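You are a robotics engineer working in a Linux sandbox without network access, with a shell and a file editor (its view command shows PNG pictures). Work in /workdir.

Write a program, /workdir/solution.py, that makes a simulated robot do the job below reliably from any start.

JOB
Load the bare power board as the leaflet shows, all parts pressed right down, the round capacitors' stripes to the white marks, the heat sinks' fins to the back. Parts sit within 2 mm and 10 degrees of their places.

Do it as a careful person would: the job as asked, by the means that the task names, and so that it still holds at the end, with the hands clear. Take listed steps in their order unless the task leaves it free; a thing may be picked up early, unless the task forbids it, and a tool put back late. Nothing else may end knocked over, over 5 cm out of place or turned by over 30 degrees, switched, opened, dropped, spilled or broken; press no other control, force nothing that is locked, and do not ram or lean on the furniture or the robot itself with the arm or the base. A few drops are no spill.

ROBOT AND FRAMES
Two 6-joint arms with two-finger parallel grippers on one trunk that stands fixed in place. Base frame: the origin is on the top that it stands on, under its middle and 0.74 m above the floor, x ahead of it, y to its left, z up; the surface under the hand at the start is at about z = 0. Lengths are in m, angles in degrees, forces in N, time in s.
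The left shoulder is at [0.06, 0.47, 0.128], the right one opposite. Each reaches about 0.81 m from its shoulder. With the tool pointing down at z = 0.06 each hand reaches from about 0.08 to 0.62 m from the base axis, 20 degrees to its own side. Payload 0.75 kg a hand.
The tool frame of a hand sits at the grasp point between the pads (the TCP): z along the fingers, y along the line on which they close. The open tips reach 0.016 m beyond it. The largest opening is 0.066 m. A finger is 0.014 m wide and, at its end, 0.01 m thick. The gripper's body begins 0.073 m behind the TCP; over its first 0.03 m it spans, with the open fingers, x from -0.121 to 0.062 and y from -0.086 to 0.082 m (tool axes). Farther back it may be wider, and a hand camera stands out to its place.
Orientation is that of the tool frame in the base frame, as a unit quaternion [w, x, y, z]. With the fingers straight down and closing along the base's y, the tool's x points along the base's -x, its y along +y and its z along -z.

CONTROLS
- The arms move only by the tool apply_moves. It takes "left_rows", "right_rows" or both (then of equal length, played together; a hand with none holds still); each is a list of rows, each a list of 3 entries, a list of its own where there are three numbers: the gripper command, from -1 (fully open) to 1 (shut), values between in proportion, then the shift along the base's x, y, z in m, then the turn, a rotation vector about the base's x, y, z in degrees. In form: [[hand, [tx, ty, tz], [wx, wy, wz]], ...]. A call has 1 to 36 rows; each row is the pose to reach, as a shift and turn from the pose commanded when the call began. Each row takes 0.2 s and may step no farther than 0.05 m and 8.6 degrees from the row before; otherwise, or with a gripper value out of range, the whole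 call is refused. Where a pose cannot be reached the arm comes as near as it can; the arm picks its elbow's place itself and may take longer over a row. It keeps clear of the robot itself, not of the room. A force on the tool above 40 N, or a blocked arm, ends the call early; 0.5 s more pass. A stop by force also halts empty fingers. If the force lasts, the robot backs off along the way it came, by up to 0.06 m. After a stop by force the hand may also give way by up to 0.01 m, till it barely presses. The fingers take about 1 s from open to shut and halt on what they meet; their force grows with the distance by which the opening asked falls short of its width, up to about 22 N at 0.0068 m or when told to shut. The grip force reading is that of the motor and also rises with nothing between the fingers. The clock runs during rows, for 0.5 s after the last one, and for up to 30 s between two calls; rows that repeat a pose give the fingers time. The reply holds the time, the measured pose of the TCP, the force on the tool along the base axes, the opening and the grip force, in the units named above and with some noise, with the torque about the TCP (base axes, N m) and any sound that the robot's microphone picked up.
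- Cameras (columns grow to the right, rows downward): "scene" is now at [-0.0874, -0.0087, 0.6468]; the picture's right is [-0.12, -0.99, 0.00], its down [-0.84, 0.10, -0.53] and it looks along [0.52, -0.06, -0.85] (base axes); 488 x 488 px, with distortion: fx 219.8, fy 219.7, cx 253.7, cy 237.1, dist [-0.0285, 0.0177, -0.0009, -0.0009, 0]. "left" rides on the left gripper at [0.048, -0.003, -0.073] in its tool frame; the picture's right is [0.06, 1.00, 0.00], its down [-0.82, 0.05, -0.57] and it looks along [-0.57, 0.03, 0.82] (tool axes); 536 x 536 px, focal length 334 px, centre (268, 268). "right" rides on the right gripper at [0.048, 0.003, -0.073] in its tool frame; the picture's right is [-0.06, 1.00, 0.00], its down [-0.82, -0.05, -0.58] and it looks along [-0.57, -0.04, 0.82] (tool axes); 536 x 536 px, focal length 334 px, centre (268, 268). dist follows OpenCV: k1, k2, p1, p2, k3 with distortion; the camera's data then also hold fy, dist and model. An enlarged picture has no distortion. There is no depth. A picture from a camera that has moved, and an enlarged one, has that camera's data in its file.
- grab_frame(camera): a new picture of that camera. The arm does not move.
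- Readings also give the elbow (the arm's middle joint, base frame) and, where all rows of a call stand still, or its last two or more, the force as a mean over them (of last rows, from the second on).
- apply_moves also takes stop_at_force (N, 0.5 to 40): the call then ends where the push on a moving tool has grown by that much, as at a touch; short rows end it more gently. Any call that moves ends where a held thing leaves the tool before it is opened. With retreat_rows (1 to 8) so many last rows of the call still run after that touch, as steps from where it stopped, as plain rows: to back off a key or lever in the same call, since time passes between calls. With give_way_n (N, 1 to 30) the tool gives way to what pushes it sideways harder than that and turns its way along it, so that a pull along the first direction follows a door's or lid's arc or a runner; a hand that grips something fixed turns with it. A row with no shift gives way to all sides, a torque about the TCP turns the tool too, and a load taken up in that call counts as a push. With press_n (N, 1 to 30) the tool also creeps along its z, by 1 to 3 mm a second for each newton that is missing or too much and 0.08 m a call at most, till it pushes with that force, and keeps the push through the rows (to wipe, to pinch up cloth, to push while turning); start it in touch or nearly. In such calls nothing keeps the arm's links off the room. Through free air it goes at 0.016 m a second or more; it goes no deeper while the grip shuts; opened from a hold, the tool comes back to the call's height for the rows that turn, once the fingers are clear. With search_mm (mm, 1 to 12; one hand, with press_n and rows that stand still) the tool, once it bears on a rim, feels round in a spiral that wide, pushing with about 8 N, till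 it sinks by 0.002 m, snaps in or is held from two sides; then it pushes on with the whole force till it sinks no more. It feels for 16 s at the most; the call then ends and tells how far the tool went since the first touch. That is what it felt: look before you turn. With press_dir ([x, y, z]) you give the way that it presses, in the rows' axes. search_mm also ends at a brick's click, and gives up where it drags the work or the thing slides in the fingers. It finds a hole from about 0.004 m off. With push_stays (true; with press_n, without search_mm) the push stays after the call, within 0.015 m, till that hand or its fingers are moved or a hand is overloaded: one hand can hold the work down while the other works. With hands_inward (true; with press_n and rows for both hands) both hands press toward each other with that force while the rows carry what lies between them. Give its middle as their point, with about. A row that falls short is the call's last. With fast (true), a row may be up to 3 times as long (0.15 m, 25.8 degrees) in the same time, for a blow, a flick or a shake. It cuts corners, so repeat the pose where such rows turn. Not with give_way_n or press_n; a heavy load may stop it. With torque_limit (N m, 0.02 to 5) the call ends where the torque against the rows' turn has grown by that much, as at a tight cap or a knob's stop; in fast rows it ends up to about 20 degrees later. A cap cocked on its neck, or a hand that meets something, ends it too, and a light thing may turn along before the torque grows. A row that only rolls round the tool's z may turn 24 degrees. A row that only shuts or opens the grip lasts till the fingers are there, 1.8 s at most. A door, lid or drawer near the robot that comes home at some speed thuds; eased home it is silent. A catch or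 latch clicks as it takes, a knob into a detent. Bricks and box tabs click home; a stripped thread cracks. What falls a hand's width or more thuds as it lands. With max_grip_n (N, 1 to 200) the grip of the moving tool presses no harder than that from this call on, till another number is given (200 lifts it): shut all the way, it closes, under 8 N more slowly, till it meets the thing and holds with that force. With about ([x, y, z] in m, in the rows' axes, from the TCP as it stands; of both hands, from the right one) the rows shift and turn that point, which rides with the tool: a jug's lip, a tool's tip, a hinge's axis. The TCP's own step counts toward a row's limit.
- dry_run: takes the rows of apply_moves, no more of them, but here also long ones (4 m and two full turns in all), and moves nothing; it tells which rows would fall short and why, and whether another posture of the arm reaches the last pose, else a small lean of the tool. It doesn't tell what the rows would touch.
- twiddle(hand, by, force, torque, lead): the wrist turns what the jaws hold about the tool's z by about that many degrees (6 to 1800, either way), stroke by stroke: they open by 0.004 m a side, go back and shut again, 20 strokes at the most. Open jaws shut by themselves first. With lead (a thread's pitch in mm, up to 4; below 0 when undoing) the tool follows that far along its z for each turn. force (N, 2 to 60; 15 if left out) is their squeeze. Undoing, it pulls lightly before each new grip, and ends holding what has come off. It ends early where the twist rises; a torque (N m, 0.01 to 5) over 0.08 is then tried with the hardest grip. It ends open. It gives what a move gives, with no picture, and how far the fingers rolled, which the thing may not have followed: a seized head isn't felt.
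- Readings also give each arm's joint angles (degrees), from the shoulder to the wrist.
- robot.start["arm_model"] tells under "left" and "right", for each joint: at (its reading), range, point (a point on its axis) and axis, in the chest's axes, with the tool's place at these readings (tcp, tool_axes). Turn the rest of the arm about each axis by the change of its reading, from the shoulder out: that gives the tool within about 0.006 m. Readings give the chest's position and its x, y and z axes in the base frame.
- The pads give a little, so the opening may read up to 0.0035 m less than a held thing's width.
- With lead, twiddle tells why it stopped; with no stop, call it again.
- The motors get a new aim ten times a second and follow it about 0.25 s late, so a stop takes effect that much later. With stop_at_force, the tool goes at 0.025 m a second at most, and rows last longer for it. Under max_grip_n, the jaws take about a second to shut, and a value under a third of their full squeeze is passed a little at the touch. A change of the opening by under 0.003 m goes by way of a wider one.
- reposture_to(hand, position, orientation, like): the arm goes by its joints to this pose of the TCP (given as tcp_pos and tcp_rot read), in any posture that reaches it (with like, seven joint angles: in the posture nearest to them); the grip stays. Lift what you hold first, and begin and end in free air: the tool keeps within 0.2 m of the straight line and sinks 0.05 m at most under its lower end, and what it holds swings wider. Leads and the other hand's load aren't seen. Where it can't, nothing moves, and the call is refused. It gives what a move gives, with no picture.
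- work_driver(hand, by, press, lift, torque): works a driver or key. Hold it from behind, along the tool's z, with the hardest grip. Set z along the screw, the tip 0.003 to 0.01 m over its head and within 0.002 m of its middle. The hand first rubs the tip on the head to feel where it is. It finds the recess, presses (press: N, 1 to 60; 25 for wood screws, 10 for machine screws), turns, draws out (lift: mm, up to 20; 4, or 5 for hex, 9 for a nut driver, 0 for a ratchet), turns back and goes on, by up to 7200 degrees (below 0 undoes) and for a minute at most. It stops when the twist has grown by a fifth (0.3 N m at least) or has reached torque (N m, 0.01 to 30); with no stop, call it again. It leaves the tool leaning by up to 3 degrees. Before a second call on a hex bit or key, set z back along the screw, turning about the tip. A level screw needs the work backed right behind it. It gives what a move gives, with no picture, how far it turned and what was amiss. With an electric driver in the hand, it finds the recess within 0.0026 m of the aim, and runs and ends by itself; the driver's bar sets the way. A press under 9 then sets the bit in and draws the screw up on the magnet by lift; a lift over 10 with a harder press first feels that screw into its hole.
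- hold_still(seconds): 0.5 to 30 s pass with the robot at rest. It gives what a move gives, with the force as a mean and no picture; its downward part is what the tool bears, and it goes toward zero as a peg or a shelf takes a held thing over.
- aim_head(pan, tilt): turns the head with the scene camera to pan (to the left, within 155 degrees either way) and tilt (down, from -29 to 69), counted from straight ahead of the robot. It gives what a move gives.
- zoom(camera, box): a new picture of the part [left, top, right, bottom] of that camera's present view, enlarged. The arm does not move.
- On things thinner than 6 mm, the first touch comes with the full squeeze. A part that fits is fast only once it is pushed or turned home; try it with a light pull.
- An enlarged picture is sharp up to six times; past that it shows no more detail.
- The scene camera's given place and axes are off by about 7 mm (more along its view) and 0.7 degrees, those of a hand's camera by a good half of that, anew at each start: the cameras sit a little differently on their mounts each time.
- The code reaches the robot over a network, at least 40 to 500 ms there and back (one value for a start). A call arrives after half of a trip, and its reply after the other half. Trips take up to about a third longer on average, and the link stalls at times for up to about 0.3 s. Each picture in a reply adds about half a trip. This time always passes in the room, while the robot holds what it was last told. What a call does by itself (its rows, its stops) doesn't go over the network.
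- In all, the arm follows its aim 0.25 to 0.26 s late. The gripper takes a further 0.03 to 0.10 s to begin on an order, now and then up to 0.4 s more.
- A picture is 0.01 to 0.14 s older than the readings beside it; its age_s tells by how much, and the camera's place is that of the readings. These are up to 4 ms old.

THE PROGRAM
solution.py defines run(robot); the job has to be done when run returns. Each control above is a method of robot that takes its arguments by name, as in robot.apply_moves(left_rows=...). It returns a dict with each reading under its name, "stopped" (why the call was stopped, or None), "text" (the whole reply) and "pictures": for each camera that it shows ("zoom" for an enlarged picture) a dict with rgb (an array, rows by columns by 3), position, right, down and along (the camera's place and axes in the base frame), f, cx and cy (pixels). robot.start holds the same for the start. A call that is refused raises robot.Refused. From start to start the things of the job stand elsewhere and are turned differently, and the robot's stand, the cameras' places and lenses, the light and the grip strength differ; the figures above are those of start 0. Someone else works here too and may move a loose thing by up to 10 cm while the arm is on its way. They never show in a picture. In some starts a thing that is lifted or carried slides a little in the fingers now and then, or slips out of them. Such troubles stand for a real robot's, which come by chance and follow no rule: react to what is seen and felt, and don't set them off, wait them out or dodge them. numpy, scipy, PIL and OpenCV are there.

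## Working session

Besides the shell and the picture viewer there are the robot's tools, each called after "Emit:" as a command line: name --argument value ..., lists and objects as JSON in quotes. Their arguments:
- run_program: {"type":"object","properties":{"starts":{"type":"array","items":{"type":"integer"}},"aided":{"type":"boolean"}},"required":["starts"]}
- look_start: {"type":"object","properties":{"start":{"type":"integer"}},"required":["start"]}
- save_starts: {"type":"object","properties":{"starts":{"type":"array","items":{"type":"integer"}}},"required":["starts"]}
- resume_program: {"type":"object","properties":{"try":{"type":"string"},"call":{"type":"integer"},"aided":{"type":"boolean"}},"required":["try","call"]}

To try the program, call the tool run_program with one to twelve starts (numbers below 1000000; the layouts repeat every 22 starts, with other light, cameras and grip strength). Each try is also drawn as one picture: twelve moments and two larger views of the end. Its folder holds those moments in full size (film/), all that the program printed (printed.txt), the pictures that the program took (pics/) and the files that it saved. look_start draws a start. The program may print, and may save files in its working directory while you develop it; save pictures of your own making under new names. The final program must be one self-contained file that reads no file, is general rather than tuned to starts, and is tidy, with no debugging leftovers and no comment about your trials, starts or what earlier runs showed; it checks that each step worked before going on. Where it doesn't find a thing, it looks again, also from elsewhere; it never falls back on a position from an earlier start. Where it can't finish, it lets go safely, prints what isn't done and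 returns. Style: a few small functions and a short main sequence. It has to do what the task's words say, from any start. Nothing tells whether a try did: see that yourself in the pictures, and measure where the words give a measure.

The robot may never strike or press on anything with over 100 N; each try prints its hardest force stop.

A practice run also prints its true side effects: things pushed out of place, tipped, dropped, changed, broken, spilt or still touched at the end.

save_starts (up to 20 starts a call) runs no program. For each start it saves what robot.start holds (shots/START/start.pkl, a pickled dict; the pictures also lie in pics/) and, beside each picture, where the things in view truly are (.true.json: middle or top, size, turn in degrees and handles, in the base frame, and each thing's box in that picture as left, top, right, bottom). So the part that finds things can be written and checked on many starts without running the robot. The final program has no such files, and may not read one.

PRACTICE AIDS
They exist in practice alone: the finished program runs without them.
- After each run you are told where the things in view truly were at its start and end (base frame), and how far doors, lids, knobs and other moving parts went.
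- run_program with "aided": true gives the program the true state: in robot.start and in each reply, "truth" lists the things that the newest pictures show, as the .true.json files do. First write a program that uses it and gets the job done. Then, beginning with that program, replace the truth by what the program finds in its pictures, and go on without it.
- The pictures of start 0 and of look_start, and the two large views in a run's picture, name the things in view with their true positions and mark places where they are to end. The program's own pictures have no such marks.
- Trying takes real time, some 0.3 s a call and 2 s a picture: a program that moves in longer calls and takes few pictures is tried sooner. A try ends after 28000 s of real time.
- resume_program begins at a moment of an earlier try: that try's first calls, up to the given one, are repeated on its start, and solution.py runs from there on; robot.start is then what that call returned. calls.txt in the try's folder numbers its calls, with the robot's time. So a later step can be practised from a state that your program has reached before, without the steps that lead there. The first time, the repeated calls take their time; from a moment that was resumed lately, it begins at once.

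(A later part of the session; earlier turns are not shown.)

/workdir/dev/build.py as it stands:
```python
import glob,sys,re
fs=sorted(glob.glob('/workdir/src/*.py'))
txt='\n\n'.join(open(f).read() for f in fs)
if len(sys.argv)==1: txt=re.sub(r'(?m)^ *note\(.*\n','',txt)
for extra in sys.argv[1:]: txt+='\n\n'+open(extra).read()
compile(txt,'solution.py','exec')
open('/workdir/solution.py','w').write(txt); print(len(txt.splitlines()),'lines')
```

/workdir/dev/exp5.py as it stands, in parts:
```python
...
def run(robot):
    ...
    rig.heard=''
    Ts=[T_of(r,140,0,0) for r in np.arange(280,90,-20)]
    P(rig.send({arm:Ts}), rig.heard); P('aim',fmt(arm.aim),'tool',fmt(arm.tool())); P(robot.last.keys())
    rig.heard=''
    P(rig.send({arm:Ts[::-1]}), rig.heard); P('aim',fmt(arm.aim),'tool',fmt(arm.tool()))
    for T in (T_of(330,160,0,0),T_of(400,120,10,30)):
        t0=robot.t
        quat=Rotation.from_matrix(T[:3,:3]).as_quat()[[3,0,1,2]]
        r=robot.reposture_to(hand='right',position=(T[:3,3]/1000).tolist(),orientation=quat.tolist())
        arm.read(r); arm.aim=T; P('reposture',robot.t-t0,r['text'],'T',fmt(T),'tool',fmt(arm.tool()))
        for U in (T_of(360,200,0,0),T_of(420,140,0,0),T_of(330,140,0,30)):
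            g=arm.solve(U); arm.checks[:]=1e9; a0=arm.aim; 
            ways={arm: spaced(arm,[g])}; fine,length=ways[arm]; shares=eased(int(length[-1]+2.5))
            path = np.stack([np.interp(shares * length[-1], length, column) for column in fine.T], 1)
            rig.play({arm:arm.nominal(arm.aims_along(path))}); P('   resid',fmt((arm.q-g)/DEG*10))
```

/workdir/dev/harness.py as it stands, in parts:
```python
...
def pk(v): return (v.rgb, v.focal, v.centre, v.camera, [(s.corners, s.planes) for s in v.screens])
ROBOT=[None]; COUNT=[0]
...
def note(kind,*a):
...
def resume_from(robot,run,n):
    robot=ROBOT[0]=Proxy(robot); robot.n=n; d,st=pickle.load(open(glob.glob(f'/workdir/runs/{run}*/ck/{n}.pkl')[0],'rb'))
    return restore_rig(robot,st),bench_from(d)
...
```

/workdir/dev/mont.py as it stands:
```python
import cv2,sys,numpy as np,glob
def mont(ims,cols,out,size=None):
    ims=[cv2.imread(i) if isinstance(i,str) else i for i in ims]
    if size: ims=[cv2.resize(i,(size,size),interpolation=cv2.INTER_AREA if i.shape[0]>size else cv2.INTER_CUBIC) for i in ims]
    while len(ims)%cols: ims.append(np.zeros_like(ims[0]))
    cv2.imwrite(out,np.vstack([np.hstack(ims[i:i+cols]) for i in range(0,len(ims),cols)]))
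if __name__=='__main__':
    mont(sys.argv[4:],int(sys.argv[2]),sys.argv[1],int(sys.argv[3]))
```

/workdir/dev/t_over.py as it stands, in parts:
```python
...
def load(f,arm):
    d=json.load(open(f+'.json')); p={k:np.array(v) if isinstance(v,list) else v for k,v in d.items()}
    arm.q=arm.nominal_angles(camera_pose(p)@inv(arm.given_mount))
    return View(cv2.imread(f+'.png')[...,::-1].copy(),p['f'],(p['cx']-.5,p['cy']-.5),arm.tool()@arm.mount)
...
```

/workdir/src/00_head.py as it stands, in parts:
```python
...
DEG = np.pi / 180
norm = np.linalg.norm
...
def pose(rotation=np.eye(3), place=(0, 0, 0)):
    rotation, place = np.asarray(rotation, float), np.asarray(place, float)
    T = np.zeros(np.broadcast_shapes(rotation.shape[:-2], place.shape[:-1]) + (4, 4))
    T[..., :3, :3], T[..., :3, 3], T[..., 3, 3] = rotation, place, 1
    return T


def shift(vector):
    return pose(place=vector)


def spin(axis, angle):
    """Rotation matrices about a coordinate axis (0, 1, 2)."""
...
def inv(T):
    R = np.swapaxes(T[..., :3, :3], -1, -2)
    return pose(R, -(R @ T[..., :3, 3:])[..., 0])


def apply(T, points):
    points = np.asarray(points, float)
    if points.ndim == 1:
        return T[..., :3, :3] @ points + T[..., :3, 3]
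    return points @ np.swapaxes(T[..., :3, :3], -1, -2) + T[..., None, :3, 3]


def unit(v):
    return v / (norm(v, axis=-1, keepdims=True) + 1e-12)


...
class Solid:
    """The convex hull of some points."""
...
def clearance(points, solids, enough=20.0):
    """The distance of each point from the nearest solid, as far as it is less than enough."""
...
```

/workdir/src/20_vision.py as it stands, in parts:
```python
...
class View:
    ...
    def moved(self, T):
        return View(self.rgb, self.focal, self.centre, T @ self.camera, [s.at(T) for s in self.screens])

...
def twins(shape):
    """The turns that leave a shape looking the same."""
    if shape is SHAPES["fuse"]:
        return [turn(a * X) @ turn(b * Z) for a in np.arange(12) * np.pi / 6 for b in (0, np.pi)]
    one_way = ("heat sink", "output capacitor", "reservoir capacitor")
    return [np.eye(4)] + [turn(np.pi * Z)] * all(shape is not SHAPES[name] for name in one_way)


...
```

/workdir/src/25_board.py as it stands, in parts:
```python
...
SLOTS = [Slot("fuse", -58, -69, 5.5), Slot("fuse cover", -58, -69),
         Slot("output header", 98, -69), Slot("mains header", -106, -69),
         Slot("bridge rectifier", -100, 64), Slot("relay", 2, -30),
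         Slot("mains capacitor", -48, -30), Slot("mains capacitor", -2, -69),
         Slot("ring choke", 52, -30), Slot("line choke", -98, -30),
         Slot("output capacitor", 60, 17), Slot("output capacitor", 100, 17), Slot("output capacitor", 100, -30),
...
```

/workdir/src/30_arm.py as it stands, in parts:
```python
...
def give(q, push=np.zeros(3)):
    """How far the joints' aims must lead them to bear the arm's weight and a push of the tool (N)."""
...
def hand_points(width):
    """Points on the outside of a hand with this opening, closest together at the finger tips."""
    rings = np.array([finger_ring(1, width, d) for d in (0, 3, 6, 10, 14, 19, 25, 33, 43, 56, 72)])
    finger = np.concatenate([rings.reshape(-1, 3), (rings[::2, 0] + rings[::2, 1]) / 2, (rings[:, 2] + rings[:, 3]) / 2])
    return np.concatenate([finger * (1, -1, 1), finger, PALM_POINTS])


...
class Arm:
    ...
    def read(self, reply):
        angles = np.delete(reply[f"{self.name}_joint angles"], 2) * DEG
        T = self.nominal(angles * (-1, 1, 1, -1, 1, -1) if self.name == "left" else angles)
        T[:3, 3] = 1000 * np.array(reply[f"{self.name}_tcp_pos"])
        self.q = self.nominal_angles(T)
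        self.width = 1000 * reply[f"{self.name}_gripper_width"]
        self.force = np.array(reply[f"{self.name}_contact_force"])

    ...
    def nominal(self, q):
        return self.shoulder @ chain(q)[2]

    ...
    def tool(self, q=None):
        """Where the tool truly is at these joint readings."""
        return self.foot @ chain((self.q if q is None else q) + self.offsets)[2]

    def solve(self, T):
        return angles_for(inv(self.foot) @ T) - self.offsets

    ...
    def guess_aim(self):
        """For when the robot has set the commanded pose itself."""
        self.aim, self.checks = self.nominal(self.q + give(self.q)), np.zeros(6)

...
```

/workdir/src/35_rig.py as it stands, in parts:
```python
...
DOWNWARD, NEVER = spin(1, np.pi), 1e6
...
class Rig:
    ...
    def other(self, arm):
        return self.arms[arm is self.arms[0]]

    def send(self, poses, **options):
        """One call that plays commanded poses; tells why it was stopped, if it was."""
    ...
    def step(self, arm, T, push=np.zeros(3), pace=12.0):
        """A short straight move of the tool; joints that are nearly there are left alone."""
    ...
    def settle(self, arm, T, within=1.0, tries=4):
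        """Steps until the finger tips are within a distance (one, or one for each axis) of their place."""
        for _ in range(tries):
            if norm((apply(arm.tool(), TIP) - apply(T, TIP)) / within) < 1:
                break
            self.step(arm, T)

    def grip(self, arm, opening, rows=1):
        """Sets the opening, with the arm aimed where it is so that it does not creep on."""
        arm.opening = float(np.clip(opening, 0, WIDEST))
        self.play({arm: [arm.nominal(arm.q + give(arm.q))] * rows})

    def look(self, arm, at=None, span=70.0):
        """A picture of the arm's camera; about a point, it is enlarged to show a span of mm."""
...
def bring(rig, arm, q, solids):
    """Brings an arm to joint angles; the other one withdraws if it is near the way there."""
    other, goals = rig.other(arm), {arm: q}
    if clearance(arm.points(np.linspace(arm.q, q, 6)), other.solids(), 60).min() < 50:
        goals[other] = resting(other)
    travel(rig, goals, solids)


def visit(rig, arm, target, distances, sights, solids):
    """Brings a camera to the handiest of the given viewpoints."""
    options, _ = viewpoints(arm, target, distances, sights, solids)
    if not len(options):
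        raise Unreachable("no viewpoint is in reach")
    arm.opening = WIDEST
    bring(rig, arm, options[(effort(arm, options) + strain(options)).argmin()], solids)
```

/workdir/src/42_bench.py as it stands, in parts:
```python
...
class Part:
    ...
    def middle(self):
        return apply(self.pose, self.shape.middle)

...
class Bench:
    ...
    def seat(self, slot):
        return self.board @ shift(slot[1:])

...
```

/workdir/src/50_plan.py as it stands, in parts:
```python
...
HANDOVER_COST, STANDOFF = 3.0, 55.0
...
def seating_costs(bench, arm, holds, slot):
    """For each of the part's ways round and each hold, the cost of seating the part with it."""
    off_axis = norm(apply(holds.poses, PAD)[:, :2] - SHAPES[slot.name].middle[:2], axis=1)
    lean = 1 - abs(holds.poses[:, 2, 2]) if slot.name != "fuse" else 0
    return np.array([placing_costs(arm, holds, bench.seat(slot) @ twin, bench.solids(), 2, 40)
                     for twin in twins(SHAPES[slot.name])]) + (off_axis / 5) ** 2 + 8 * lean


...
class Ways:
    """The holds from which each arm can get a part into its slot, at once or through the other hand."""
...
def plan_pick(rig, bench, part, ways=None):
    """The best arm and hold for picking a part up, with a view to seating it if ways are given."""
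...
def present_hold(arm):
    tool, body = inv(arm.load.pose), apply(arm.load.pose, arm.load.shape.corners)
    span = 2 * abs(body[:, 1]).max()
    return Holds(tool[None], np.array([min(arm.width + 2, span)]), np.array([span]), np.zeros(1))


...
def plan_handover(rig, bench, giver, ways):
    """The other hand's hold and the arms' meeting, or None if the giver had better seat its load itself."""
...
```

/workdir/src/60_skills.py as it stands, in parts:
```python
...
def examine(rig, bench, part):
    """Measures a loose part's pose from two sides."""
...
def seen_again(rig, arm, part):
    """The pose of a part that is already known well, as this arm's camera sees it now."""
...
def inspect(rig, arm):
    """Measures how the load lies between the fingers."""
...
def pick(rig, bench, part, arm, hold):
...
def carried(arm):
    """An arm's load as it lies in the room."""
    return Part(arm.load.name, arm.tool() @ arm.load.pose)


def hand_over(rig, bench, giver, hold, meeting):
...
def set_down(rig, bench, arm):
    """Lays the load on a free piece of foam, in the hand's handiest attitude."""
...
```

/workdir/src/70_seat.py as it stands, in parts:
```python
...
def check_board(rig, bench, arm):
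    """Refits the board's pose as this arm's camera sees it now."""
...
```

```bash
cd /workdir/dev; cat > t_self.py <<'EOF'
from lib import *
import re
def T_of(r,z,lean,yaw): return pose(spin(1,lean*DEG)@spin(2,yaw*DEG)@DOWNWARD,(r,0,z))
D=[]
for l in open('../runs/015_start0/log.txt'):
    m=re.match(r'(-?\d+) (\d+) (\d+) (leeway (\[.*?\])|refused)(.*)',l)
    if m:
        r=re.search(r'row (\d+): ([^;]*); short by ([\d.]+)',l)
        yaw,lean,z=map(int,m.groups()[:3])
        if r and z<100: D.append((z,lean,yaw,66,310-10*int(r.group(1))+1000*float(r.group(3))))
for l in open('../runs/016_start0/log.txt'):
    f=l.split()
    if '(' in l and abs(int(f[1]))<=45 and int(f[2])<110: D.append((int(f[2]),int(f[3]),int(f[4]),float(f[6]),float(f[7][1:-1])))
rs=np.arange(240,60,-1.)
def stop(x,z,lean,yaw,w):
    T=T_of(0,z,lean,yaw); P=apply(T,hand_points(int(w)))[None]+rs[:,None,None]*X
    out=clearance(P,x,30).min(1); k=np.flatnonzero(out<0); return rs[k[0]] if len(k) else 60
def drum(R,z0,z1,n=16):
    c=spin(2,(np.arange(n)+.5)*2*np.pi/n)[:,:,0]*R; return np.r_[c+z0*Z,c+z1*Z]
for R0,R1,H,R2 in ((103,112,85,60),(105,115,90,70),(108,118,90,70),(104,116,88,75)):
    S=[Solid(np.r_[drum(R0,0,10),drum(R1,35,H-10),drum(R2+15,H,H+15)])]
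    e=np.array([stop(S,*d[:4])-d[4] for d in D]); print(R0,R1,H,R2,'mean %.1f sd %.1f min %.1f'%(e.mean(),e.std(),e.min()))
    if R0==105:
        for d,v in zip(D,e): print(d,v)
EOF
python3 t_self.py
```

```text
103 112 85 60 mean -7.1 sd 8.3 min -27.0
105 115 90 70 mean -1.8 sd 8.4 min -14.0
(25, 0, 0, 66, 140.0) 34.0
(80, 0, 0, 66, 122.0) -2.0
(25, 15, 0, 66, 127.0) -7.0
(80, 15, 0, 66, 126.0) -5.0
(25, 30, 0, 66, 116.0) 2.0
(80, 30, 0, 66, 129.0) -5.0
(25, 42, 0, 66, 115.0) 5.0
(80, 42, 0, 66, 131.0) -6.0
(25, 0, 45, 66, 178.0) -1.0
(80, 0, 45, 66, 151.0) 0.0
(25, 15, 45, 66, 164.0) -4.0
(80, 15, 45, 66, 154.0) -6.0
(25, 30, 45, 66, 150.0) -3.0
(80, 30, 45, 66, 155.0) -10.0
(25, 42, 45, 66, 152.0) -7.0
(80, 42, 45, 66, 147.0) -11.0
(25, 0, 90, 66, 178.0) 1.0
(80, 0, 90, 66, 160.0) -6.0
(25, 15, 90, 66, 168.0) -7.0
(80, 15, 90, 66, 164.0) -13.0
(25, 30, 90, 66, 161.0) -11.0
(80, 30, 90, 66, 160.0) -14.0
(25, 42, 90, 66, 160.0) -11.0
(80, 42, 90, 66, 110.0) 26.0
(25, 0, 135, 66, 169.0) 7.0
(80, 0, 135, 66, 141.0) 5.0
(25, 15, 135, 66, 155.0) 2.0
(80, 15, 135, 66, 144.0) -1.0
(25, 30, 135, 66, 141.0) 1.0
(80, 30, 135, 66, 144.0) -2.0
(25, 42, 135, 66, 142.0) -1.0
(80, 42, 135, 66, 140.0) -4.0
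(25, 0, -90, 66, 176.0) 3.0
(80, 0, -90, 66, 161.0) -7.0
(25, 15, -90, 66, 168.0) -7.0
(80, 15, -90, 66, 164.0) -13.0
(25, 30, -90, 66, 161.0) -11.0
(80, 30, -90, 66, 159.0) -13.0
(25, 42, -90, 66, 160.0) -11.0
(80, 42, -90, 66, 110.0) 26.0
(25, 30, 0, 66.0, 116.0) 2.0
(70, 30, 0, 66.0, 129.0) -5.0
(25, 30, 0, 66.0, 116.0) 2.0
(70, 30, 0, 66.0, 129.0) -5.0
(25, 30, 0, 66.0, 114.0) 4.0
(70, 30, 0, 66.0, 126.0) -2.0
(25, 30, 0, 66.0, 116.0) 2.0
(70, 30, 0, 66.0, 129.0) -5.0
(25, 30, 0, 66.0, 115.0) 3.0
(70, 30, 0, 66.0, 129.0) -5.0
(10, 30, 0, 66.0, 112.0) 5.0
(40, 30, 0, 66.0, 122.0) 0.0
(55, 30, 0, 66.0, 126.0) -2.0
(85, 30, 0, 66.0, 126.0) -2.0
(95, 30, 0, 66.0, 126.0) -10.0
(105, 30, 0, 66.0, 115.0) -11.0
(25, 20, 0, 66.0, 120.0) -1.0
(25, 20, 90, 66.0, 159.0) -4.0
(25, 20, 0, 66.0, 120.0) -1.0
(25, 20, 90, 66.0, 159.0) -4.0
(25, 20, 0, 66.0, 120.0) -1.0
(25, 20, 90, 66.0, 159.0) -4.0
(25, 20, 0, 20.0, 121.0) 3.0
(25, 20, 90, 20.0, 136.0) -1.0
(25, 30, 0, 66.0, 117.0) 1.0
(25, 30, 0, 66.0, 117.0) 1.0
(25, 30, 0, 66.0, 114.0) 4.0
(25, 30, 0, 66.0, 116.0) 2.0
108 118 90 70 mean 1.1 sd 8.1 min -11.0
104 116 88 75 mean -1.1 sd 8.3 min -14.0
```

```bash
cd /workdir; grep -v spot runs/014_start0/printed.txt | cut -c1-170 | sed -n 3,60p; ls runs/014_start0/dbg | grep -v spot | grep jpg | head -40
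```

```text
known [('bridge rectifier', 2), ('fuse', 2), ('heat sink', 6), ('line choke', 1), ('main transformer', 1), ('mains capacitor', 2), ('mains header', 1), ('output capacitor
338 1434 checkpoint ==== filled 0 loose 32 cpu 1103
342 1453 examine fuse 40 0.63 at (391.4 -307.0 18.3) moved (0.1 0.5 -1.0) (32.3 -28.4 -11.8)
342 1453 pick fuse 4.37 right (-0.0 1.0 0.0) (0.0 -0.0 -1.0) (0.0 -1.0 0.0) (-0.0 2.5 0.0)
344 1461 again fuse 31 0.73 at (391.4 -307.3 17.6) moved (-0.0 -0.3 -0.6) (0.1 0.2 -0.1)
348 1467 pinch fuse 5.20 6.10 (0.1 -0.8 -0.8)(-0.2 0.2 0.3)
350 1469 inspect fuse 3 0.66 at (3.7 0.1 13.7) moved (0.2 0.1 -0.6) (0.1 1.6 0.4)
352 1474 print 111.63 0.97 (-0.2 0.6 0.1)(0.0 0.0 0.0)
353 1474 inspect fuse 10 0.79 at (4.0 0.2 12.8) moved (0.3 0.1 -0.9) (-0.0 1.2 -0.2)
358 1481 above (0.1 6.3 0.0)(-0.1 0.0 -0.0)
359 1482 down (0.8 5.7 -0.1)(-0.1 0.0 0.2) (2.5 2.7 13.4)
360 1487 felt (-0.6 5.8 -0.0)(-0.0 -0.1 0.0) (-3.5 -5.4 4.5)
361 1488 pushed (-0.5 5.8 -0.0)(-0.1 -0.1 0.1) (1.3 2.0 8.2)
362 1488 inspect fuse 13 0.79 at (4.2 0.3 12.0) moved (0.2 0.1 -0.7) (-0.0 -0.0 -0.0)
365 1492 above (0.1 6.7 -0.1)(-0.1 0.0 0.2)
366 1493 down (0.3 6.6 -0.1)(-0.0 0.0 0.1) (-4.6 -7.8 7.0)
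368 1502 felt (-1.3 6.5 -0.1)(-0.3 -0.1 0.2) (1.5 1.8 -2.0)
369 1503 pushed (-1.4 6.4 -0.2)(-0.3 -0.1 0.2) (0.3 0.2 6.5)
370 1503 inspect fuse 13 0.79 at (4.3 0.3 11.7) moved (0.1 0.0 -0.3) (-0.0 0.6 -0.0)
375 1509 above (0.4 6.9 -0.1)(0.0 -0.1 0.1)
376 1510 down (0.4 6.6 -0.0)(-0.2 0.0 0.2) (1.0 3.8 15.1)
378 1521 felt (3.3 6.6 0.8)(0.1 -0.2 0.2) (-4.0 -9.5 5.5)
379 1522 pushed (3.5 6.6 0.9)(0.1 -0.2 0.2) (3.3 4.1 12.2)
380 1522 inspect fuse 13 0.82 at (4.4 0.3 11.6) moved (0.1 0.0 -0.2) (-0.1 0.2 0.0)
the fuse did not go in
381 1524 checkpoint ==== filled 0 loose 31 cpu 1108
383 1526 print 101.92 0.97 (-0.2 0.1 0.1)(0.0 0.0 -0.0)
384 1526 inspect fuse 10 0.77 at (4.2 0.3 12.2) moved (-0.2 -0.0 0.7) (-0.1 -1.6 -0.1)
390 1534 above (1.0 8.3 0.3)(-0.1 0.1 0.2)
391 1536 down (0.8 6.2 -0.1)(-0.2 0.1 0.4) (-1.8 -2.1 10.9)
392 1541 felt (-0.9 6.2 -0.1)(-0.1 -0.0 0.2) (-4.8 -8.1 4.1)
393 1542 pushed (-0.9 6.2 -0.1)(-0.0 -0.0 0.1) (2.7 6.0 9.3)
394 1542 inspect fuse 13 0.78 at (4.3 0.3 11.8) moved (0.1 0.0 -0.4) (-0.0 1.3 0.1)
397 1546 above (-0.1 6.7 0.0)(0.0 0.0 -0.0)
398 1547 down (0.7 6.2 -0.1)(-0.2 -0.0 0.4) (1.8 3.0 16.0)
400 1556 felt (-2.3 6.4 -0.0)(-0.2 0.0 0.2) (2.2 4.6 -0.9)
401 1557 pushed (-2.4 6.3 -0.1)(-0.2 0.0 0.2) (3.4 5.2 7.1)
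402 1557 inspect fuse 12 0.79 at (4.3 0.3 11.8) moved (0.0 0.0 -0.1) (-0.1 0.2 -0.1)
404 1560 above (0.2 8.2 0.2)(-0.0 -0.4 0.1)
405 1561 down (0.6 6.5 0.2)(-0.1 -0.2 0.2) (1.4 4.2 15.0)
407 1572 felt (2.5 6.8 0.3)(0.1 0.1 0.0) (-4.2 -8.1 5.7)
408 1573 pushed (2.6 6.8 0.3)(0.1 0.1 0.0) (3.2 5.4 8.0)
409 1573 inspect fuse 13 0.81 at (4.4 0.3 11.6) moved (0.1 0.0 -0.2) (-0.1 0.2 0.1)
the fuse did not go in
410 1575 checkpoint ==== filled 0 loose 31 cpu 1109
412 1577 print 102.41 0.99 (0.1 -0.1 -0.1)(0.0 -0.0 0.0)
413 1577 inspect fuse 11 0.77 at (4.2 0.3 12.2) moved (-0.2 -0.0 0.7) (-0.0 -1.8 -0.1)
419 1585 above (0.4 7.4 0.2)(-0.2 0.1 0.1)
420 1586 down (0.3 6.2 0.0)(0.1 0.1 0.2) (2.1 2.9 14.2)
421 1591 felt (-1.5 6.5 0.2)(-0.1 0.3 -0.2) (-4.9 -8.9 5.4)
422 1592 pushed (-1.5 6.4 0.2)(-0.1 0.3 -0.2) (1.7 3.3 8.1)
423 1592 inspect fuse 14 0.79 at (4.2 0.3 12.0) moved (0.1 0.0 -0.3) (-0.1 1.2 0.1)
427 1597 above (-0.3 6.9 0.1)(0.1 -0.2 -0.0)
428 1598 down (-0.0 6.3 0.2)(0.0 -0.2 0.1) (1.7 3.7 14.3)
430 1607 felt (-2.5 6.2 0.0)(-0.2 0.1 0.1) (1.2 4.6 -1.2)
431 1608 pushed (-2.5 6.1 -0.1)(-0.2 0.1 0.1) (1.9 3.6 6.2)
432 1608 inspect fuse 12 0.79 at (4.3 0.3 11.8) moved (0.1 0.0 -0.2) (-0.1 0.3 -0.0)
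438 1615 above (-0.1 7.7 -0.1)(0.0 -0.0 0.0)
0123_examine.jpg
0124_examine.jpg
0125_again.jpg
0126_inspect.jpg
0127_inspect.jpg
0128_inspect.jpg
0129_inspect.jpg
0130_inspect.jpg
0131_inspect.jpg
0132_inspect.jpg
0133_inspect.jpg
0134_inspect.jpg
0135_inspect.jpg
0136_inspect.jpg
0137_inspect.jpg
0138_inspect.jpg
0139_inspect.jpg
0140_inspect.jpg
0141_inspect.jpg
0142_inspect.jpg
0143_inspect.jpg
0144_again.jpg
0145_inspect.jpg
0146_again.jpg
0147_inspect.jpg
0148_again.jpg
0149_inspect.jpg
0150_again.jpg
0151_inspect.jpg
0152_again.jpg
0153_inspect.jpg
0154_inspect.jpg
0155_again.jpg
0156_inspect.jpg
0157_again.jpg
0158_inspect.jpg
0159_again.jpg
0160_inspect.jpg
0161_again.jpg
0162_inspect.jpg
```

```bash
cd /workdir; python3 dev/mont.py /tmp/m.png 3 500 runs/014_start0/dbg/{0123_examine,0126_inspect,0127_inspect,0128_inspect,0130_inspect,0133_inspect}.jpg
```

```text
(no output)
```

View /tmp/m.png

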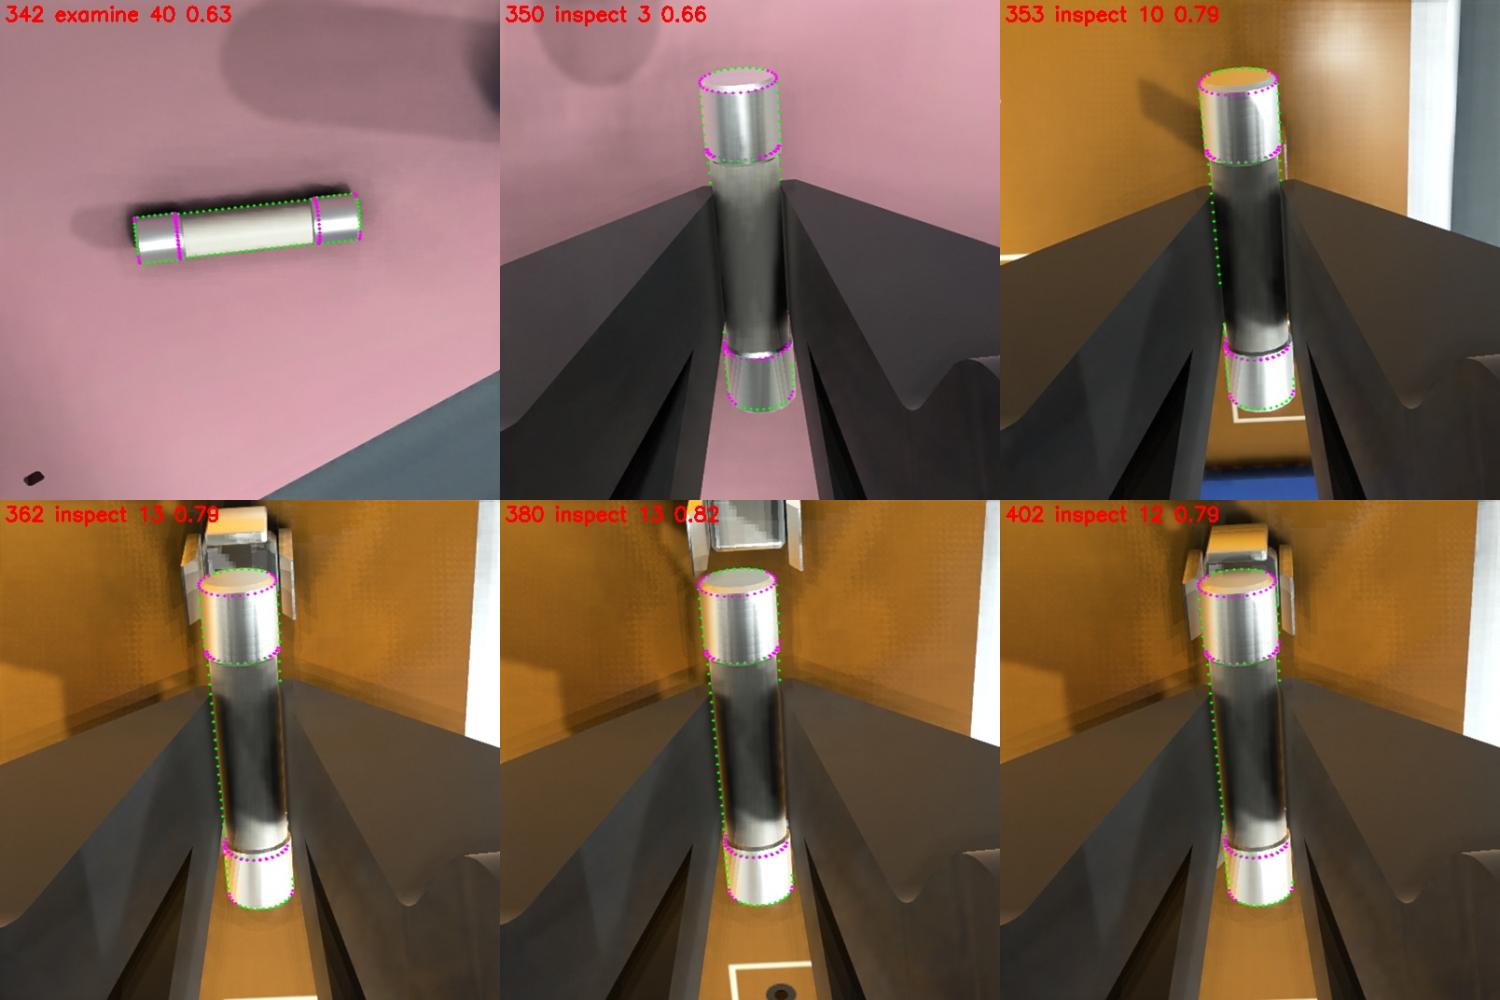

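```bash
cd /workdir; cat > dev/exp7.py <<'EOF'
import sys,re
def said(rig):
    t=[l for l in rig.heard.split('\n') if not re.match(r'(left|right)_(tcp|cont|wrist|grip|joint|elbow)|chest|head pan|time:',l)]; rig.heard=''; return t
def shots(rig,bench,tag,sights):
    arm=rig.arms[1]; c=apply(bench.board,(-58,-69,5))
    for k,s in enumerate(sights):
        try:
            s=unit(bench.board[:3,:3]@np.array(s,float))
            visit(rig,arm,c,(120,140),[s],bench.no_go); check_board(rig,bench,arm)
            v=rig.look(arm,c,60); pickle.dump((pk(v.moved(inv(bench.board)))),open(f'{tag}{k}.pkl','wb')); cv2.imwrite(f'{tag}{k}.png',v.rgb[...,::-1])
        except Trouble as e: print('shot',k,e)
def get(rig,bench,slot):
    ways=Ways(rig,bench,slot); part=[p for p in bench.loose if p.name==slot.name][0]
    examine(rig,bench,part); cost,arm,hold=plan_pick(rig,bench,part,ways); pick(rig,bench,part,arm,hold)
    for _ in range(3):
        plan=plan_handover(rig,bench,arm,ways)
        if plan is None: break
        hand_over(rig,bench,arm,*plan); arm=rig.other(arm)
    return arm
def put(rig,bench,arm,slot,entry,off,mode):
    note('checkpoint',rig,bench)
    twin = twins(arm.load.shape)[seating_costs(bench, arm, present_hold(arm), slot)[:, 0].argmin()]
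    def above(h): return shift(h*Z+off)@bench.seat(slot)@twin@inv(arm.load.pose)
    def show(tag): note(tag,inv(bench.seat(slot))@carried(arm).pose@inv(twin),arm.force,arm.width,said(rig))
    bring(rig,arm,arm.solve(above(48)),bench.no_go); check_board(rig,bench,arm); inspect(rig,arm)
    rig.step(arm,above(entry+5)); rig.settle(arm,above(entry+1.5),(0.5,0.5,1.3),5); show('above')
    if mode=='push':
        rig.step(arm,above(entry-1),-6*Z); show('down'); inspect(rig,arm)
        for f in (12,18,24,30):
            try: rig.step(arm,shift(-Z)@arm.tool(),-f*Z)
            except Trouble as e: print(e)
            show('push %d'%f); inspect(rig,arm)
    else:
        rig.step(arm,above(entry-1),-6*Z); show('down'); inspect(rig,arm)
        st=rig.send({arm:[arm.aim]*2},press_n=20,search_mm=4,press_dir=[0,0,-1]); print('stopped',st); show('searched'); inspect(rig,arm); show('after')
    note('checkpoint',rig,bench)
    part=carried(arm); opening=present_hold(arm).spans[0]+5
    rig.grip(arm,0); show('relaxed')
    arm.load=None; rig.grip(arm,opening); note('opened',arm.force,said(rig)); rig.step(arm,arm.tool()@shift(-STANDOFF*Z))
    T=arm.nominal(arm.q+give(arm.q)); t=ROBOT[0].t
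    r=rig.robot.reposture_to(hand=arm.name,position=(T[:3,3]/1000).tolist(),orientation=Rotation.from_matrix(T[:3,:3]).as_quat()[[3,0,1,2]].tolist(),like=ROBOT[0].last[arm.name+'_joint angles'])
    q=arm.q; arm.read(r); arm.aim=T; arm.checks[:]=6; note('reposture',ROBOT[0].t-t,(arm.q-q)/DEG,r['stopped'])
    note('seated',inv(bench.seat(slot))@seen_again(rig,arm,part).pose@inv(twin)); bench.filled.append(slot)
def run(robot):
    sys.stdout=open('log.txt','w',buffering=1)
    rig,bench=resume_from(robot,'014_start6',286); ROBOT[0].n=38
    for a in rig.arms: a.read(robot.start); a.guess_aim()
    bench.loose=[p for p in bench.loose if 100<p.middle[0]<600 and -650<p.middle[1]<300 and norm(p.middle[:2]-(250,-223))>10]
    print([(p.name,p.middle) for p in bench.loose])
    shots(rig,bench,'clips',[(0,0.05,-1),(0,1,-1),(1,0,-1.1),(-1,0.4,-1.1)])
    for i,entry,off,mode in ((0,7,0*X,'push'),(1,10,0*X,'push'),(2,5,2*X,'search'),(3,5,-2.5*Y,'search')):
        try:
            arm=get(rig,bench,SLOTS[i]); put(rig,bench,arm,SLOTS[i],entry,off,mode)
            if i<2: shots(rig,bench,'after%d_'%i,[(0,1,-1),(1,0,-1.1)])
        except Exception:
            traceback.print_exc(file=sys.stdout)
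            for a in rig.arms:
                if a.load: set_down(rig,bench,a)
    note('checkpoint',rig,bench)
EOF
python3 dev/build.py dev/harness.py dev/exp7.py; sed -n 36,40p runs/014_start6/calls.txt
```

```text
2094 lines
36 75.3 s grab_frame
37 77.9 s apply_moves
38 78.0 s grab_frame
39 80.8 s apply_moves
40 80.9 s grab_frame
```

Emit:
resume_program --try "014_start6" --call 38

```text
start 6: the program ran to its end; ended at 344 s after 169 calls; force stops 0; side effects: none; picture: runs/017_start6/film.png
truly, at the start (base frame, m): bare power board middle [0.35, -0.185, 0.026], turned -90.0 degrees; main transformer middle [0.152, 0.103, 0.016], turned -102.0 degrees; standby transformer middle [0.489, -0.285, 0.019], turned 157.0 degrees; output capacitor middle [0.231, -0.352, 0.015], turned 30.0 degrees; output capacitor middle [0.35, -0.57, 0.025], turned -90.0 degrees; output capacitor middle [0.35, 0.115, 0.025], turned -90.0 degrees; line choke middle [0.547, 0.257, 0.013], turned -2.0 degrees; mains capacitor middle [0.454, -0.343, 0.015], turned -2.0 degrees; mains capacitor middle [0.208, -0.451, 0.013], turned 32.0 degrees; relay middle [0.477, -0.168, 0.018], turned 123.0 degrees; bridge rectifier middle [0.5, -0.104, 0.01], turned 115.0 degrees; mains header middle [0.402, 0.29, 0.005], turned -133.0 degrees; output header middle [0.306, -0.621, 0.012], turned -39.0 degrees; heat sink middle [0.447, 0.115, 0.028], turned -90.0 degrees; heat sink middle [0.195, -0.591, 0.015], turned -16.0 degrees; reservoir capacitor middle [0.153, 0.017, 0.012], turned 0.0 degrees
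truly, at the end (base frame, m): bare power board middle [0.35, -0.185, 0.026], turned -90.0 degrees; main transformer middle [0.152, 0.103, 0.016], turned -102.0 degrees; standby transformer middle [0.489, -0.285, 0.019], turned 157.0 degrees; output capacitor middle [0.231, -0.352, 0.015], turned 30.0 degrees; output capacitor middle [0.35, -0.57, 0.025], turned -90.0 degrees; mains capacitor middle [0.454, -0.343, 0.015], turned -2.0 degrees; mains capacitor middle [0.208, -0.451, 0.013], turned 32.0 degrees; relay middle [0.477, -0.168, 0.018], turned 123.0 degrees; bridge rectifier middle [0.5, -0.104, 0.01], turned 115.0 degrees; mains header middle [0.348, 0.208, 0.02], turned -179.0 degrees; output header middle [0.273, -0.279, 0.042], turned 85.0 degrees; heat sink middle [0.195, -0.591, 0.015], turned -16.0 degrees; reservoir capacitor middle [0.153, 0.017, 0.012], turned 0.0 degrees; reservoir capacitor middle [0.152, 0.173, 0.012], turned 92.0 degrees; yellow cloth middle [0.212, 0.441, 0.018]; blue t-shirt middle [0.504, 0.451, 0.046]
```

```bash
cd /workdir; cut -c1-330 runs/017_start6/log.txt; cd runs/017_start6; python3 ../../dev/mont.py /tmp/m.png 4 450 clips*.png after*.png
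```

```text
[('fuse cover', array([ 147.34, -100.18,    7.17])), ('ring choke', array([ 178.79, -367.92,   10.11])), ('output capacitor', array([ 224.14, -351.85,   15.2 ])), ('mains capacitor', array([ 447.16, -339.5 ,   26.96])), ('bridge rectifier', array([ 498.11, -106.39,   10.4 ])), ('standby transformer', array([ 483.71, -288.25,   2
40 80 print 579.63 0.97 (-0.2 0.0 0.1)(-0.0 0.0 -0.0)
43 84 print 460.57 0.85 (0.3 0.1 -0.4)(-0.1 0.1 0.0)
46 88 print 472.17 0.92 (-0.0 -0.3 0.1)(-0.1 0.1 -0.0)
shot 3 no viewpoint is in reach
51 99 examine fuse 70 0.76 at (104.9 -237.4 3.2) moved (0.4 0.2 -0.7) (49.9 99.2 0.5)
53 103 again fuse 39 0.78 at (105.0 -237.5 2.9) moved (0.1 -0.0 -0.4) (-0.1 0.2 0.9)
57 108 pinch fuse 5.50 5.80 (-0.3 0.9 0.8)(0.0 -0.4 0.0)
59 110 inspect fuse 28 0.71 at (3.5 0.3 14.7) moved (0.5 0.3 0.3) (-0.1 0.3 0.1)
59 110 checkpoint ==== filled 0 loose 19 cpu 8
61 112 print 168.99 0.96 (-0.2 0.3 -0.0)(-0.0 0.0 0.0)
62 112 inspect fuse 33 0.80 at (3.7 0.3 14.0) moved (0.2 0.0 -0.7) (-0.0 0.4 0.1)
66 116 above (-0.4 -0.1 8.2)(-0.2 0.1 -0.1) (-3.7 -4.8 0.1) 5.50 ["right joints allow a turn about the tool's z of: [90.0, -260.0]", "right joints allow a turn about the tool's z of: [90.0, -250.0]", "right joints allow a turn about the tool's z of: [20.0, -320.0]", "right joints allow a turn about the tool's z of: [40.0, -310.0
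67 118 down (0.8 -1.0 4.9)(-0.2 -0.3 -0.2) (0.9 1.7 10.4) 5.50 ["right joints allow a turn about the tool's z of: [200.0, -140.0]"]
68 118 inspect fuse 32 0.81 at (3.8 0.3 13.4) moved (0.1 0.0 -0.6) (-0.1 0.4 0.2)
69 119 push 12 (0.9 -1.1 5.4)(-0.2 -0.7 -0.4) (0.6 1.8 16.9) 5.50 ["right joints allow a turn about the tool's z of: [200.0, -140.0]"]
70 119 inspect fuse 32 0.81 at (4.0 0.4 13.1) moved (0.1 0.0 -0.4) (-0.1 0.6 0.0)
71 120 push 18 (1.0 -1.2 5.7)(-0.4 -1.2 -0.2) (0.1 1.9 20.4) 5.50 ["right joints allow a turn about the tool's z of: [200.0, -140.0]"]
72 120 inspect fuse 32 0.81 at (4.1 0.4 12.9) moved (0.1 0.0 -0.2) (-0.1 0.3 0.0)
73 121 push 24 (1.1 -1.1 5.8)(-0.7 -1.3 -0.2) (-1.6 -0.3 21.4) 5.50 ["right joints allow a turn about the tool's z of: [200.0, -140.0]"]
74 121 inspect fuse 32 0.81 at (4.1 0.4 12.8) moved (0.0 0.0 -0.1) (-0.1 0.1 0.0)
75 122 push 30 (1.0 -1.1 5.9)(-0.8 -1.4 -0.3) (-2.6 -3.7 22.5) 5.50 ["right joints allow a turn about the tool's z of: [200.0, -140.0]"]
76 122 inspect fuse 32 0.81 at (3.8 0.3 13.5) moved (-0.3 -0.0 0.7) (-0.1 -1.8 -0.1)
76 122 checkpoint ==== filled 0 loose 19 cpu 9
77 123 relaxed (1.1 -0.9 5.7)(-0.9 0.4 -0.2) (-0.4 -2.6 -1.1) 5.50 ["right joints allow a turn about the tool's z of: [200.0, -140.0]"]
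78 124 opened (-1.3 -0.5 -1.4) ["right joints allow a turn about the tool's z of: [200.0, -140.0]"]
80 127 reposture 0.80 (0.0 0.0 -0.0 0.1 0.0 -0.2) None
81 127 again fuse 35 0.77 at (277.2 -132.6 47.9) moved (0.1 -0.2 -0.6) (-0.1 0.0 -0.0)
81 127 seated (1.6 0.1 4.9)(-0.9 0.4 -0.2)
83 130 print 633.62 0.93 (-0.1 0.0 -0.2)(-0.1 0.1 -0.1)
86 136 print 472.46 0.93 (0.2 -0.2 -0.1)(-0.1 0.1 -0.0)
91 145 examine fuse cover 200 0.75 at (147.6 -100.6 7.6) moved (0.0 -0.2 -0.1) (-0.9 0.1 -0.2)
93 152 again fuse cover 102 0.80 at (148.1 -100.8 7.2) moved (0.5 -0.2 -0.4) (-0.5 0.3 -0.2)
99 158 pinch fuse cover 14.40 15.00 (0.3 0.7 -1.0)(-0.1 0.1 -0.4)
101 160 inspect fuse cover 71 0.72 at (3.3 0.5 14.5) moved (-0.4 0.5 1.8) (1.1 -1.0 0.6)
105 174 inspect fuse cover 72 0.75 at (3.3 0.4 14.6) moved (-0.0 -0.0 0.1) (0.4 0.1 -0.2)
106 174 again fuse cover 79 0.79 at (260.6 244.0 217.4) moved (0.3 0.5 2.5) (-0.0 0.6 -0.4)
113 183 pinch fuse cover 0.00 39.00 (2.4 0.7 5.8)(0.4 -0.5 0.2)
Traceback (most recent call last):
  File "solution.py", line 2088, in run
    arm=get(rig,bench,SLOTS[i]); put(rig,bench,arm,SLOTS[i],entry,off,mode)
  File "solution.py", line 2053, in get
    hand_over(rig,bench,arm,*plan); arm=rig.other(arm)
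    ~~~~~~~~~^^^^^^^^^^^^^^^^^^^^^
  File "solution.py", line 1801, in hand_over
    taker.load = pinch(rig, taker, giver.load.name, goal(), hold)
                 ~~~~~^^^^^^^^^^^^^^^^^^^^^^^^^^^^^^^^^^^^^^^^^^^
  File "solution.py", line 1763, in pinch
    raise Trouble(f"the fingers missed the {name}")
<run_path>.Trouble: the fingers missed the fuse cover
122 206 examine output header 125 0.79 at (297.2 -625.6 12.3) moved (-0.3 0.4 0.8) (0.7 1.4 -0.5)
124 214 again output header 71 0.85 at (297.4 -625.3 12.3) moved (0.2 0.2 0.0) (0.1 -0.1 -0.0)
129 219 pinch output header 27.20 28.00 (-0.1 -1.9 0.5)(0.4 -0.4 0.1)
131 221 inspect output header 48 0.75 at (6.3 0.2 13.9) moved (-0.8 0.2 -0.1) (-0.3 1.2 0.1)
134 226 inspect output header 65 0.84 at (6.5 0.4 13.5) moved (0.2 0.1 -0.4) (-0.2 -1.4 -0.2)
135 226 again output header 59 0.86 at (341.2 -157.1 130.0) moved (-0.3 0.4 0.0) (-0.5 -0.3 0.2)
142 234 pinch output header 9.30 10.00 (1.2 1.4 -0.4)(-1.1 -0.1 0.1)
145 237 inspect output header 54 0.87 at (4.3 0.3 12.1) moved (-0.3 0.3 0.4) (0.7 -0.5 -0.2)
148 244 inspect output header 44 0.83 at (4.2 0.4 12.4) moved (-0.1 0.1 0.2) (-0.4 -0.3 0.1)
149 244 again output header 59 0.78 at (259.8 -233.4 214.9) moved (-0.2 0.1 -0.1) (-0.1 -0.2 0.0)
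156 252 pinch output header 27.40 28.00 (-2.8 -1.5 1.3)(0.1 -0.3 -0.2)
159 255 inspect output header 41 0.67 at (-0.8 0.3 15.4) moved (-1.4 0.3 -0.4) (0.7 -25.7 -0.2)
159 255 checkpoint ==== filled 1 loose 18 cpu 28
161 263 print 246.85 0.98 (0.0 0.4 0.1)(-0.0 -0.0 -0.1)
162 263 inspect output header 35 0.58 at (0.8 0.2 17.6) moved (1.6 -0.1 2.2) (-0.2 19.0 0.1)
168 269 above (0.9 2.6 6.6)(0.1 0.0 -0.1) (0.0 -0.1 0.4) 27.40 ["right joints allow a turn about the tool's z of: [200.0, -140.0]", "right joints allow a turn about the tool's z of: [140.0, -210.0]", "right joints allow a turn about the tool's z of: [20.0, -320.0]", "right joints allow a turn about the tool's z of: [40.0, -300.0
169 270 down (0.9 2.1 3.5)(-0.2 -0.2 -0.1) (-2.3 -0.9 16.8) 27.50 ["right joints allow a turn about the tool's z of: [300.0, -40.0]"]
170 270 inspect output header 76 0.82 at (1.5 0.3 17.9) moved (0.7 0.0 0.3) (-0.5 6.9 0.1)
stopped None
171 287 searched (0.9 3.3 2.2)(7.6 -0.7 -1.1) (3.1 -4.5 10.8) 27.40 ['left_mean force: [2.75, -0.81, 0.38]', 'right_mean force: [0.14, -1.39, 10.85]', "right joints allow a turn about the tool's z of: [300.0, -40.0]", 'the right tool went since the first touch: [-0.0009, -0.0002, -0.0015]']
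172 287 inspect output header 65 0.79 at (1.3 -0.1 16.8) moved (-0.2 -0.3 -1.1) (-0.9 -0.6 -0.8)
172 287 after (-0.5 4.0 3.7)(6.9 -1.8 -0.1) (3.1 -4.5 10.8) 27.40 ['']
172 287 checkpoint ==== filled 1 loose 18 cpu 29
173 288 relaxed (-0.7 1.0 2.9)(6.8 -1.9 -0.0) (0.5 -5.9 9.4) 27.40 ["right joints allow a turn about the tool's z of: [300.0, -40.0]"]
174 290 opened (-1.2 -0.6 2.0) ["right joints allow a turn about the tool's z of: [300.0, -40.0]"]
176 292 reposture 0.80 (0.0 0.0 -0.1 -0.0 0.0 0.0) None
177 292 again output header 0 0.36 at (276.5 -286.2 47.9) moved (-2.9 0.1 0.3) (-0.1 0.2 -0.3)
177 292 seated (-0.6 1.1 3.9)(6.7 -1.8 -0.3)
181 301 examine mains header 135 0.81 at (403.4 285.4 5.6) moved (-0.2 -0.1 0.3) (-129.9 122.8 3.4)
183 309 again mains header 67 0.86 at (403.8 285.5 5.8) moved (0.3 0.1 0.1) (-0.1 0.4 0.2)
190 317 pinch mains header 15.30 16.00 (1.2 -0.3 1.2)(0.0 0.4 0.1)
192 318 inspect mains header 50 0.83 at (0.4 0.4 15.1) moved (-0.3 0.4 0.3) (0.8 4.2 0.0)
195 324 inspect mains header 53 0.84 at (0.7 0.5 14.6) moved (0.3 0.1 -0.4) (-0.1 -4.5 -0.0)
196 324 again mains header 42 0.70 at (340.0 157.3 127.5) moved (-0.1 -0.5 -0.4) (-0.0 0.4 0.2)
202 331 pinch mains header 0.00 10.00 (1.9 0.0 8.8)(-0.7 -0.4 -0.4)
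Traceback (most recent call last):
  File "solution.py", line 2088, in run
    arm=get(rig,bench,SLOTS[i]); put(rig,bench,arm,SLOTS[i],entry,off,mode)
  File "solution.py", line 2053, in get
    hand_over(rig,bench,arm,*plan); arm=rig.other(arm)
    ~~~~~~~~~^^^^^^^^^^^^^^^^^^^^^
  File "solution.py", line 1801, in hand_over
    taker.load = pinch(rig, taker, giver.load.name, goal(), hold)
                 ~~~~~^^^^^^^^^^^^^^^^^^^^^^^^^^^^^^^^^^^^^^^^^^^
  File "solution.py", line 1763, in pinch
    raise Trouble(f"the fingers missed the {name}")
<run_path>.Trouble: the fingers missed the mains header
207 344 checkpoint ==== filled 2 loose 18 cpu 35
```

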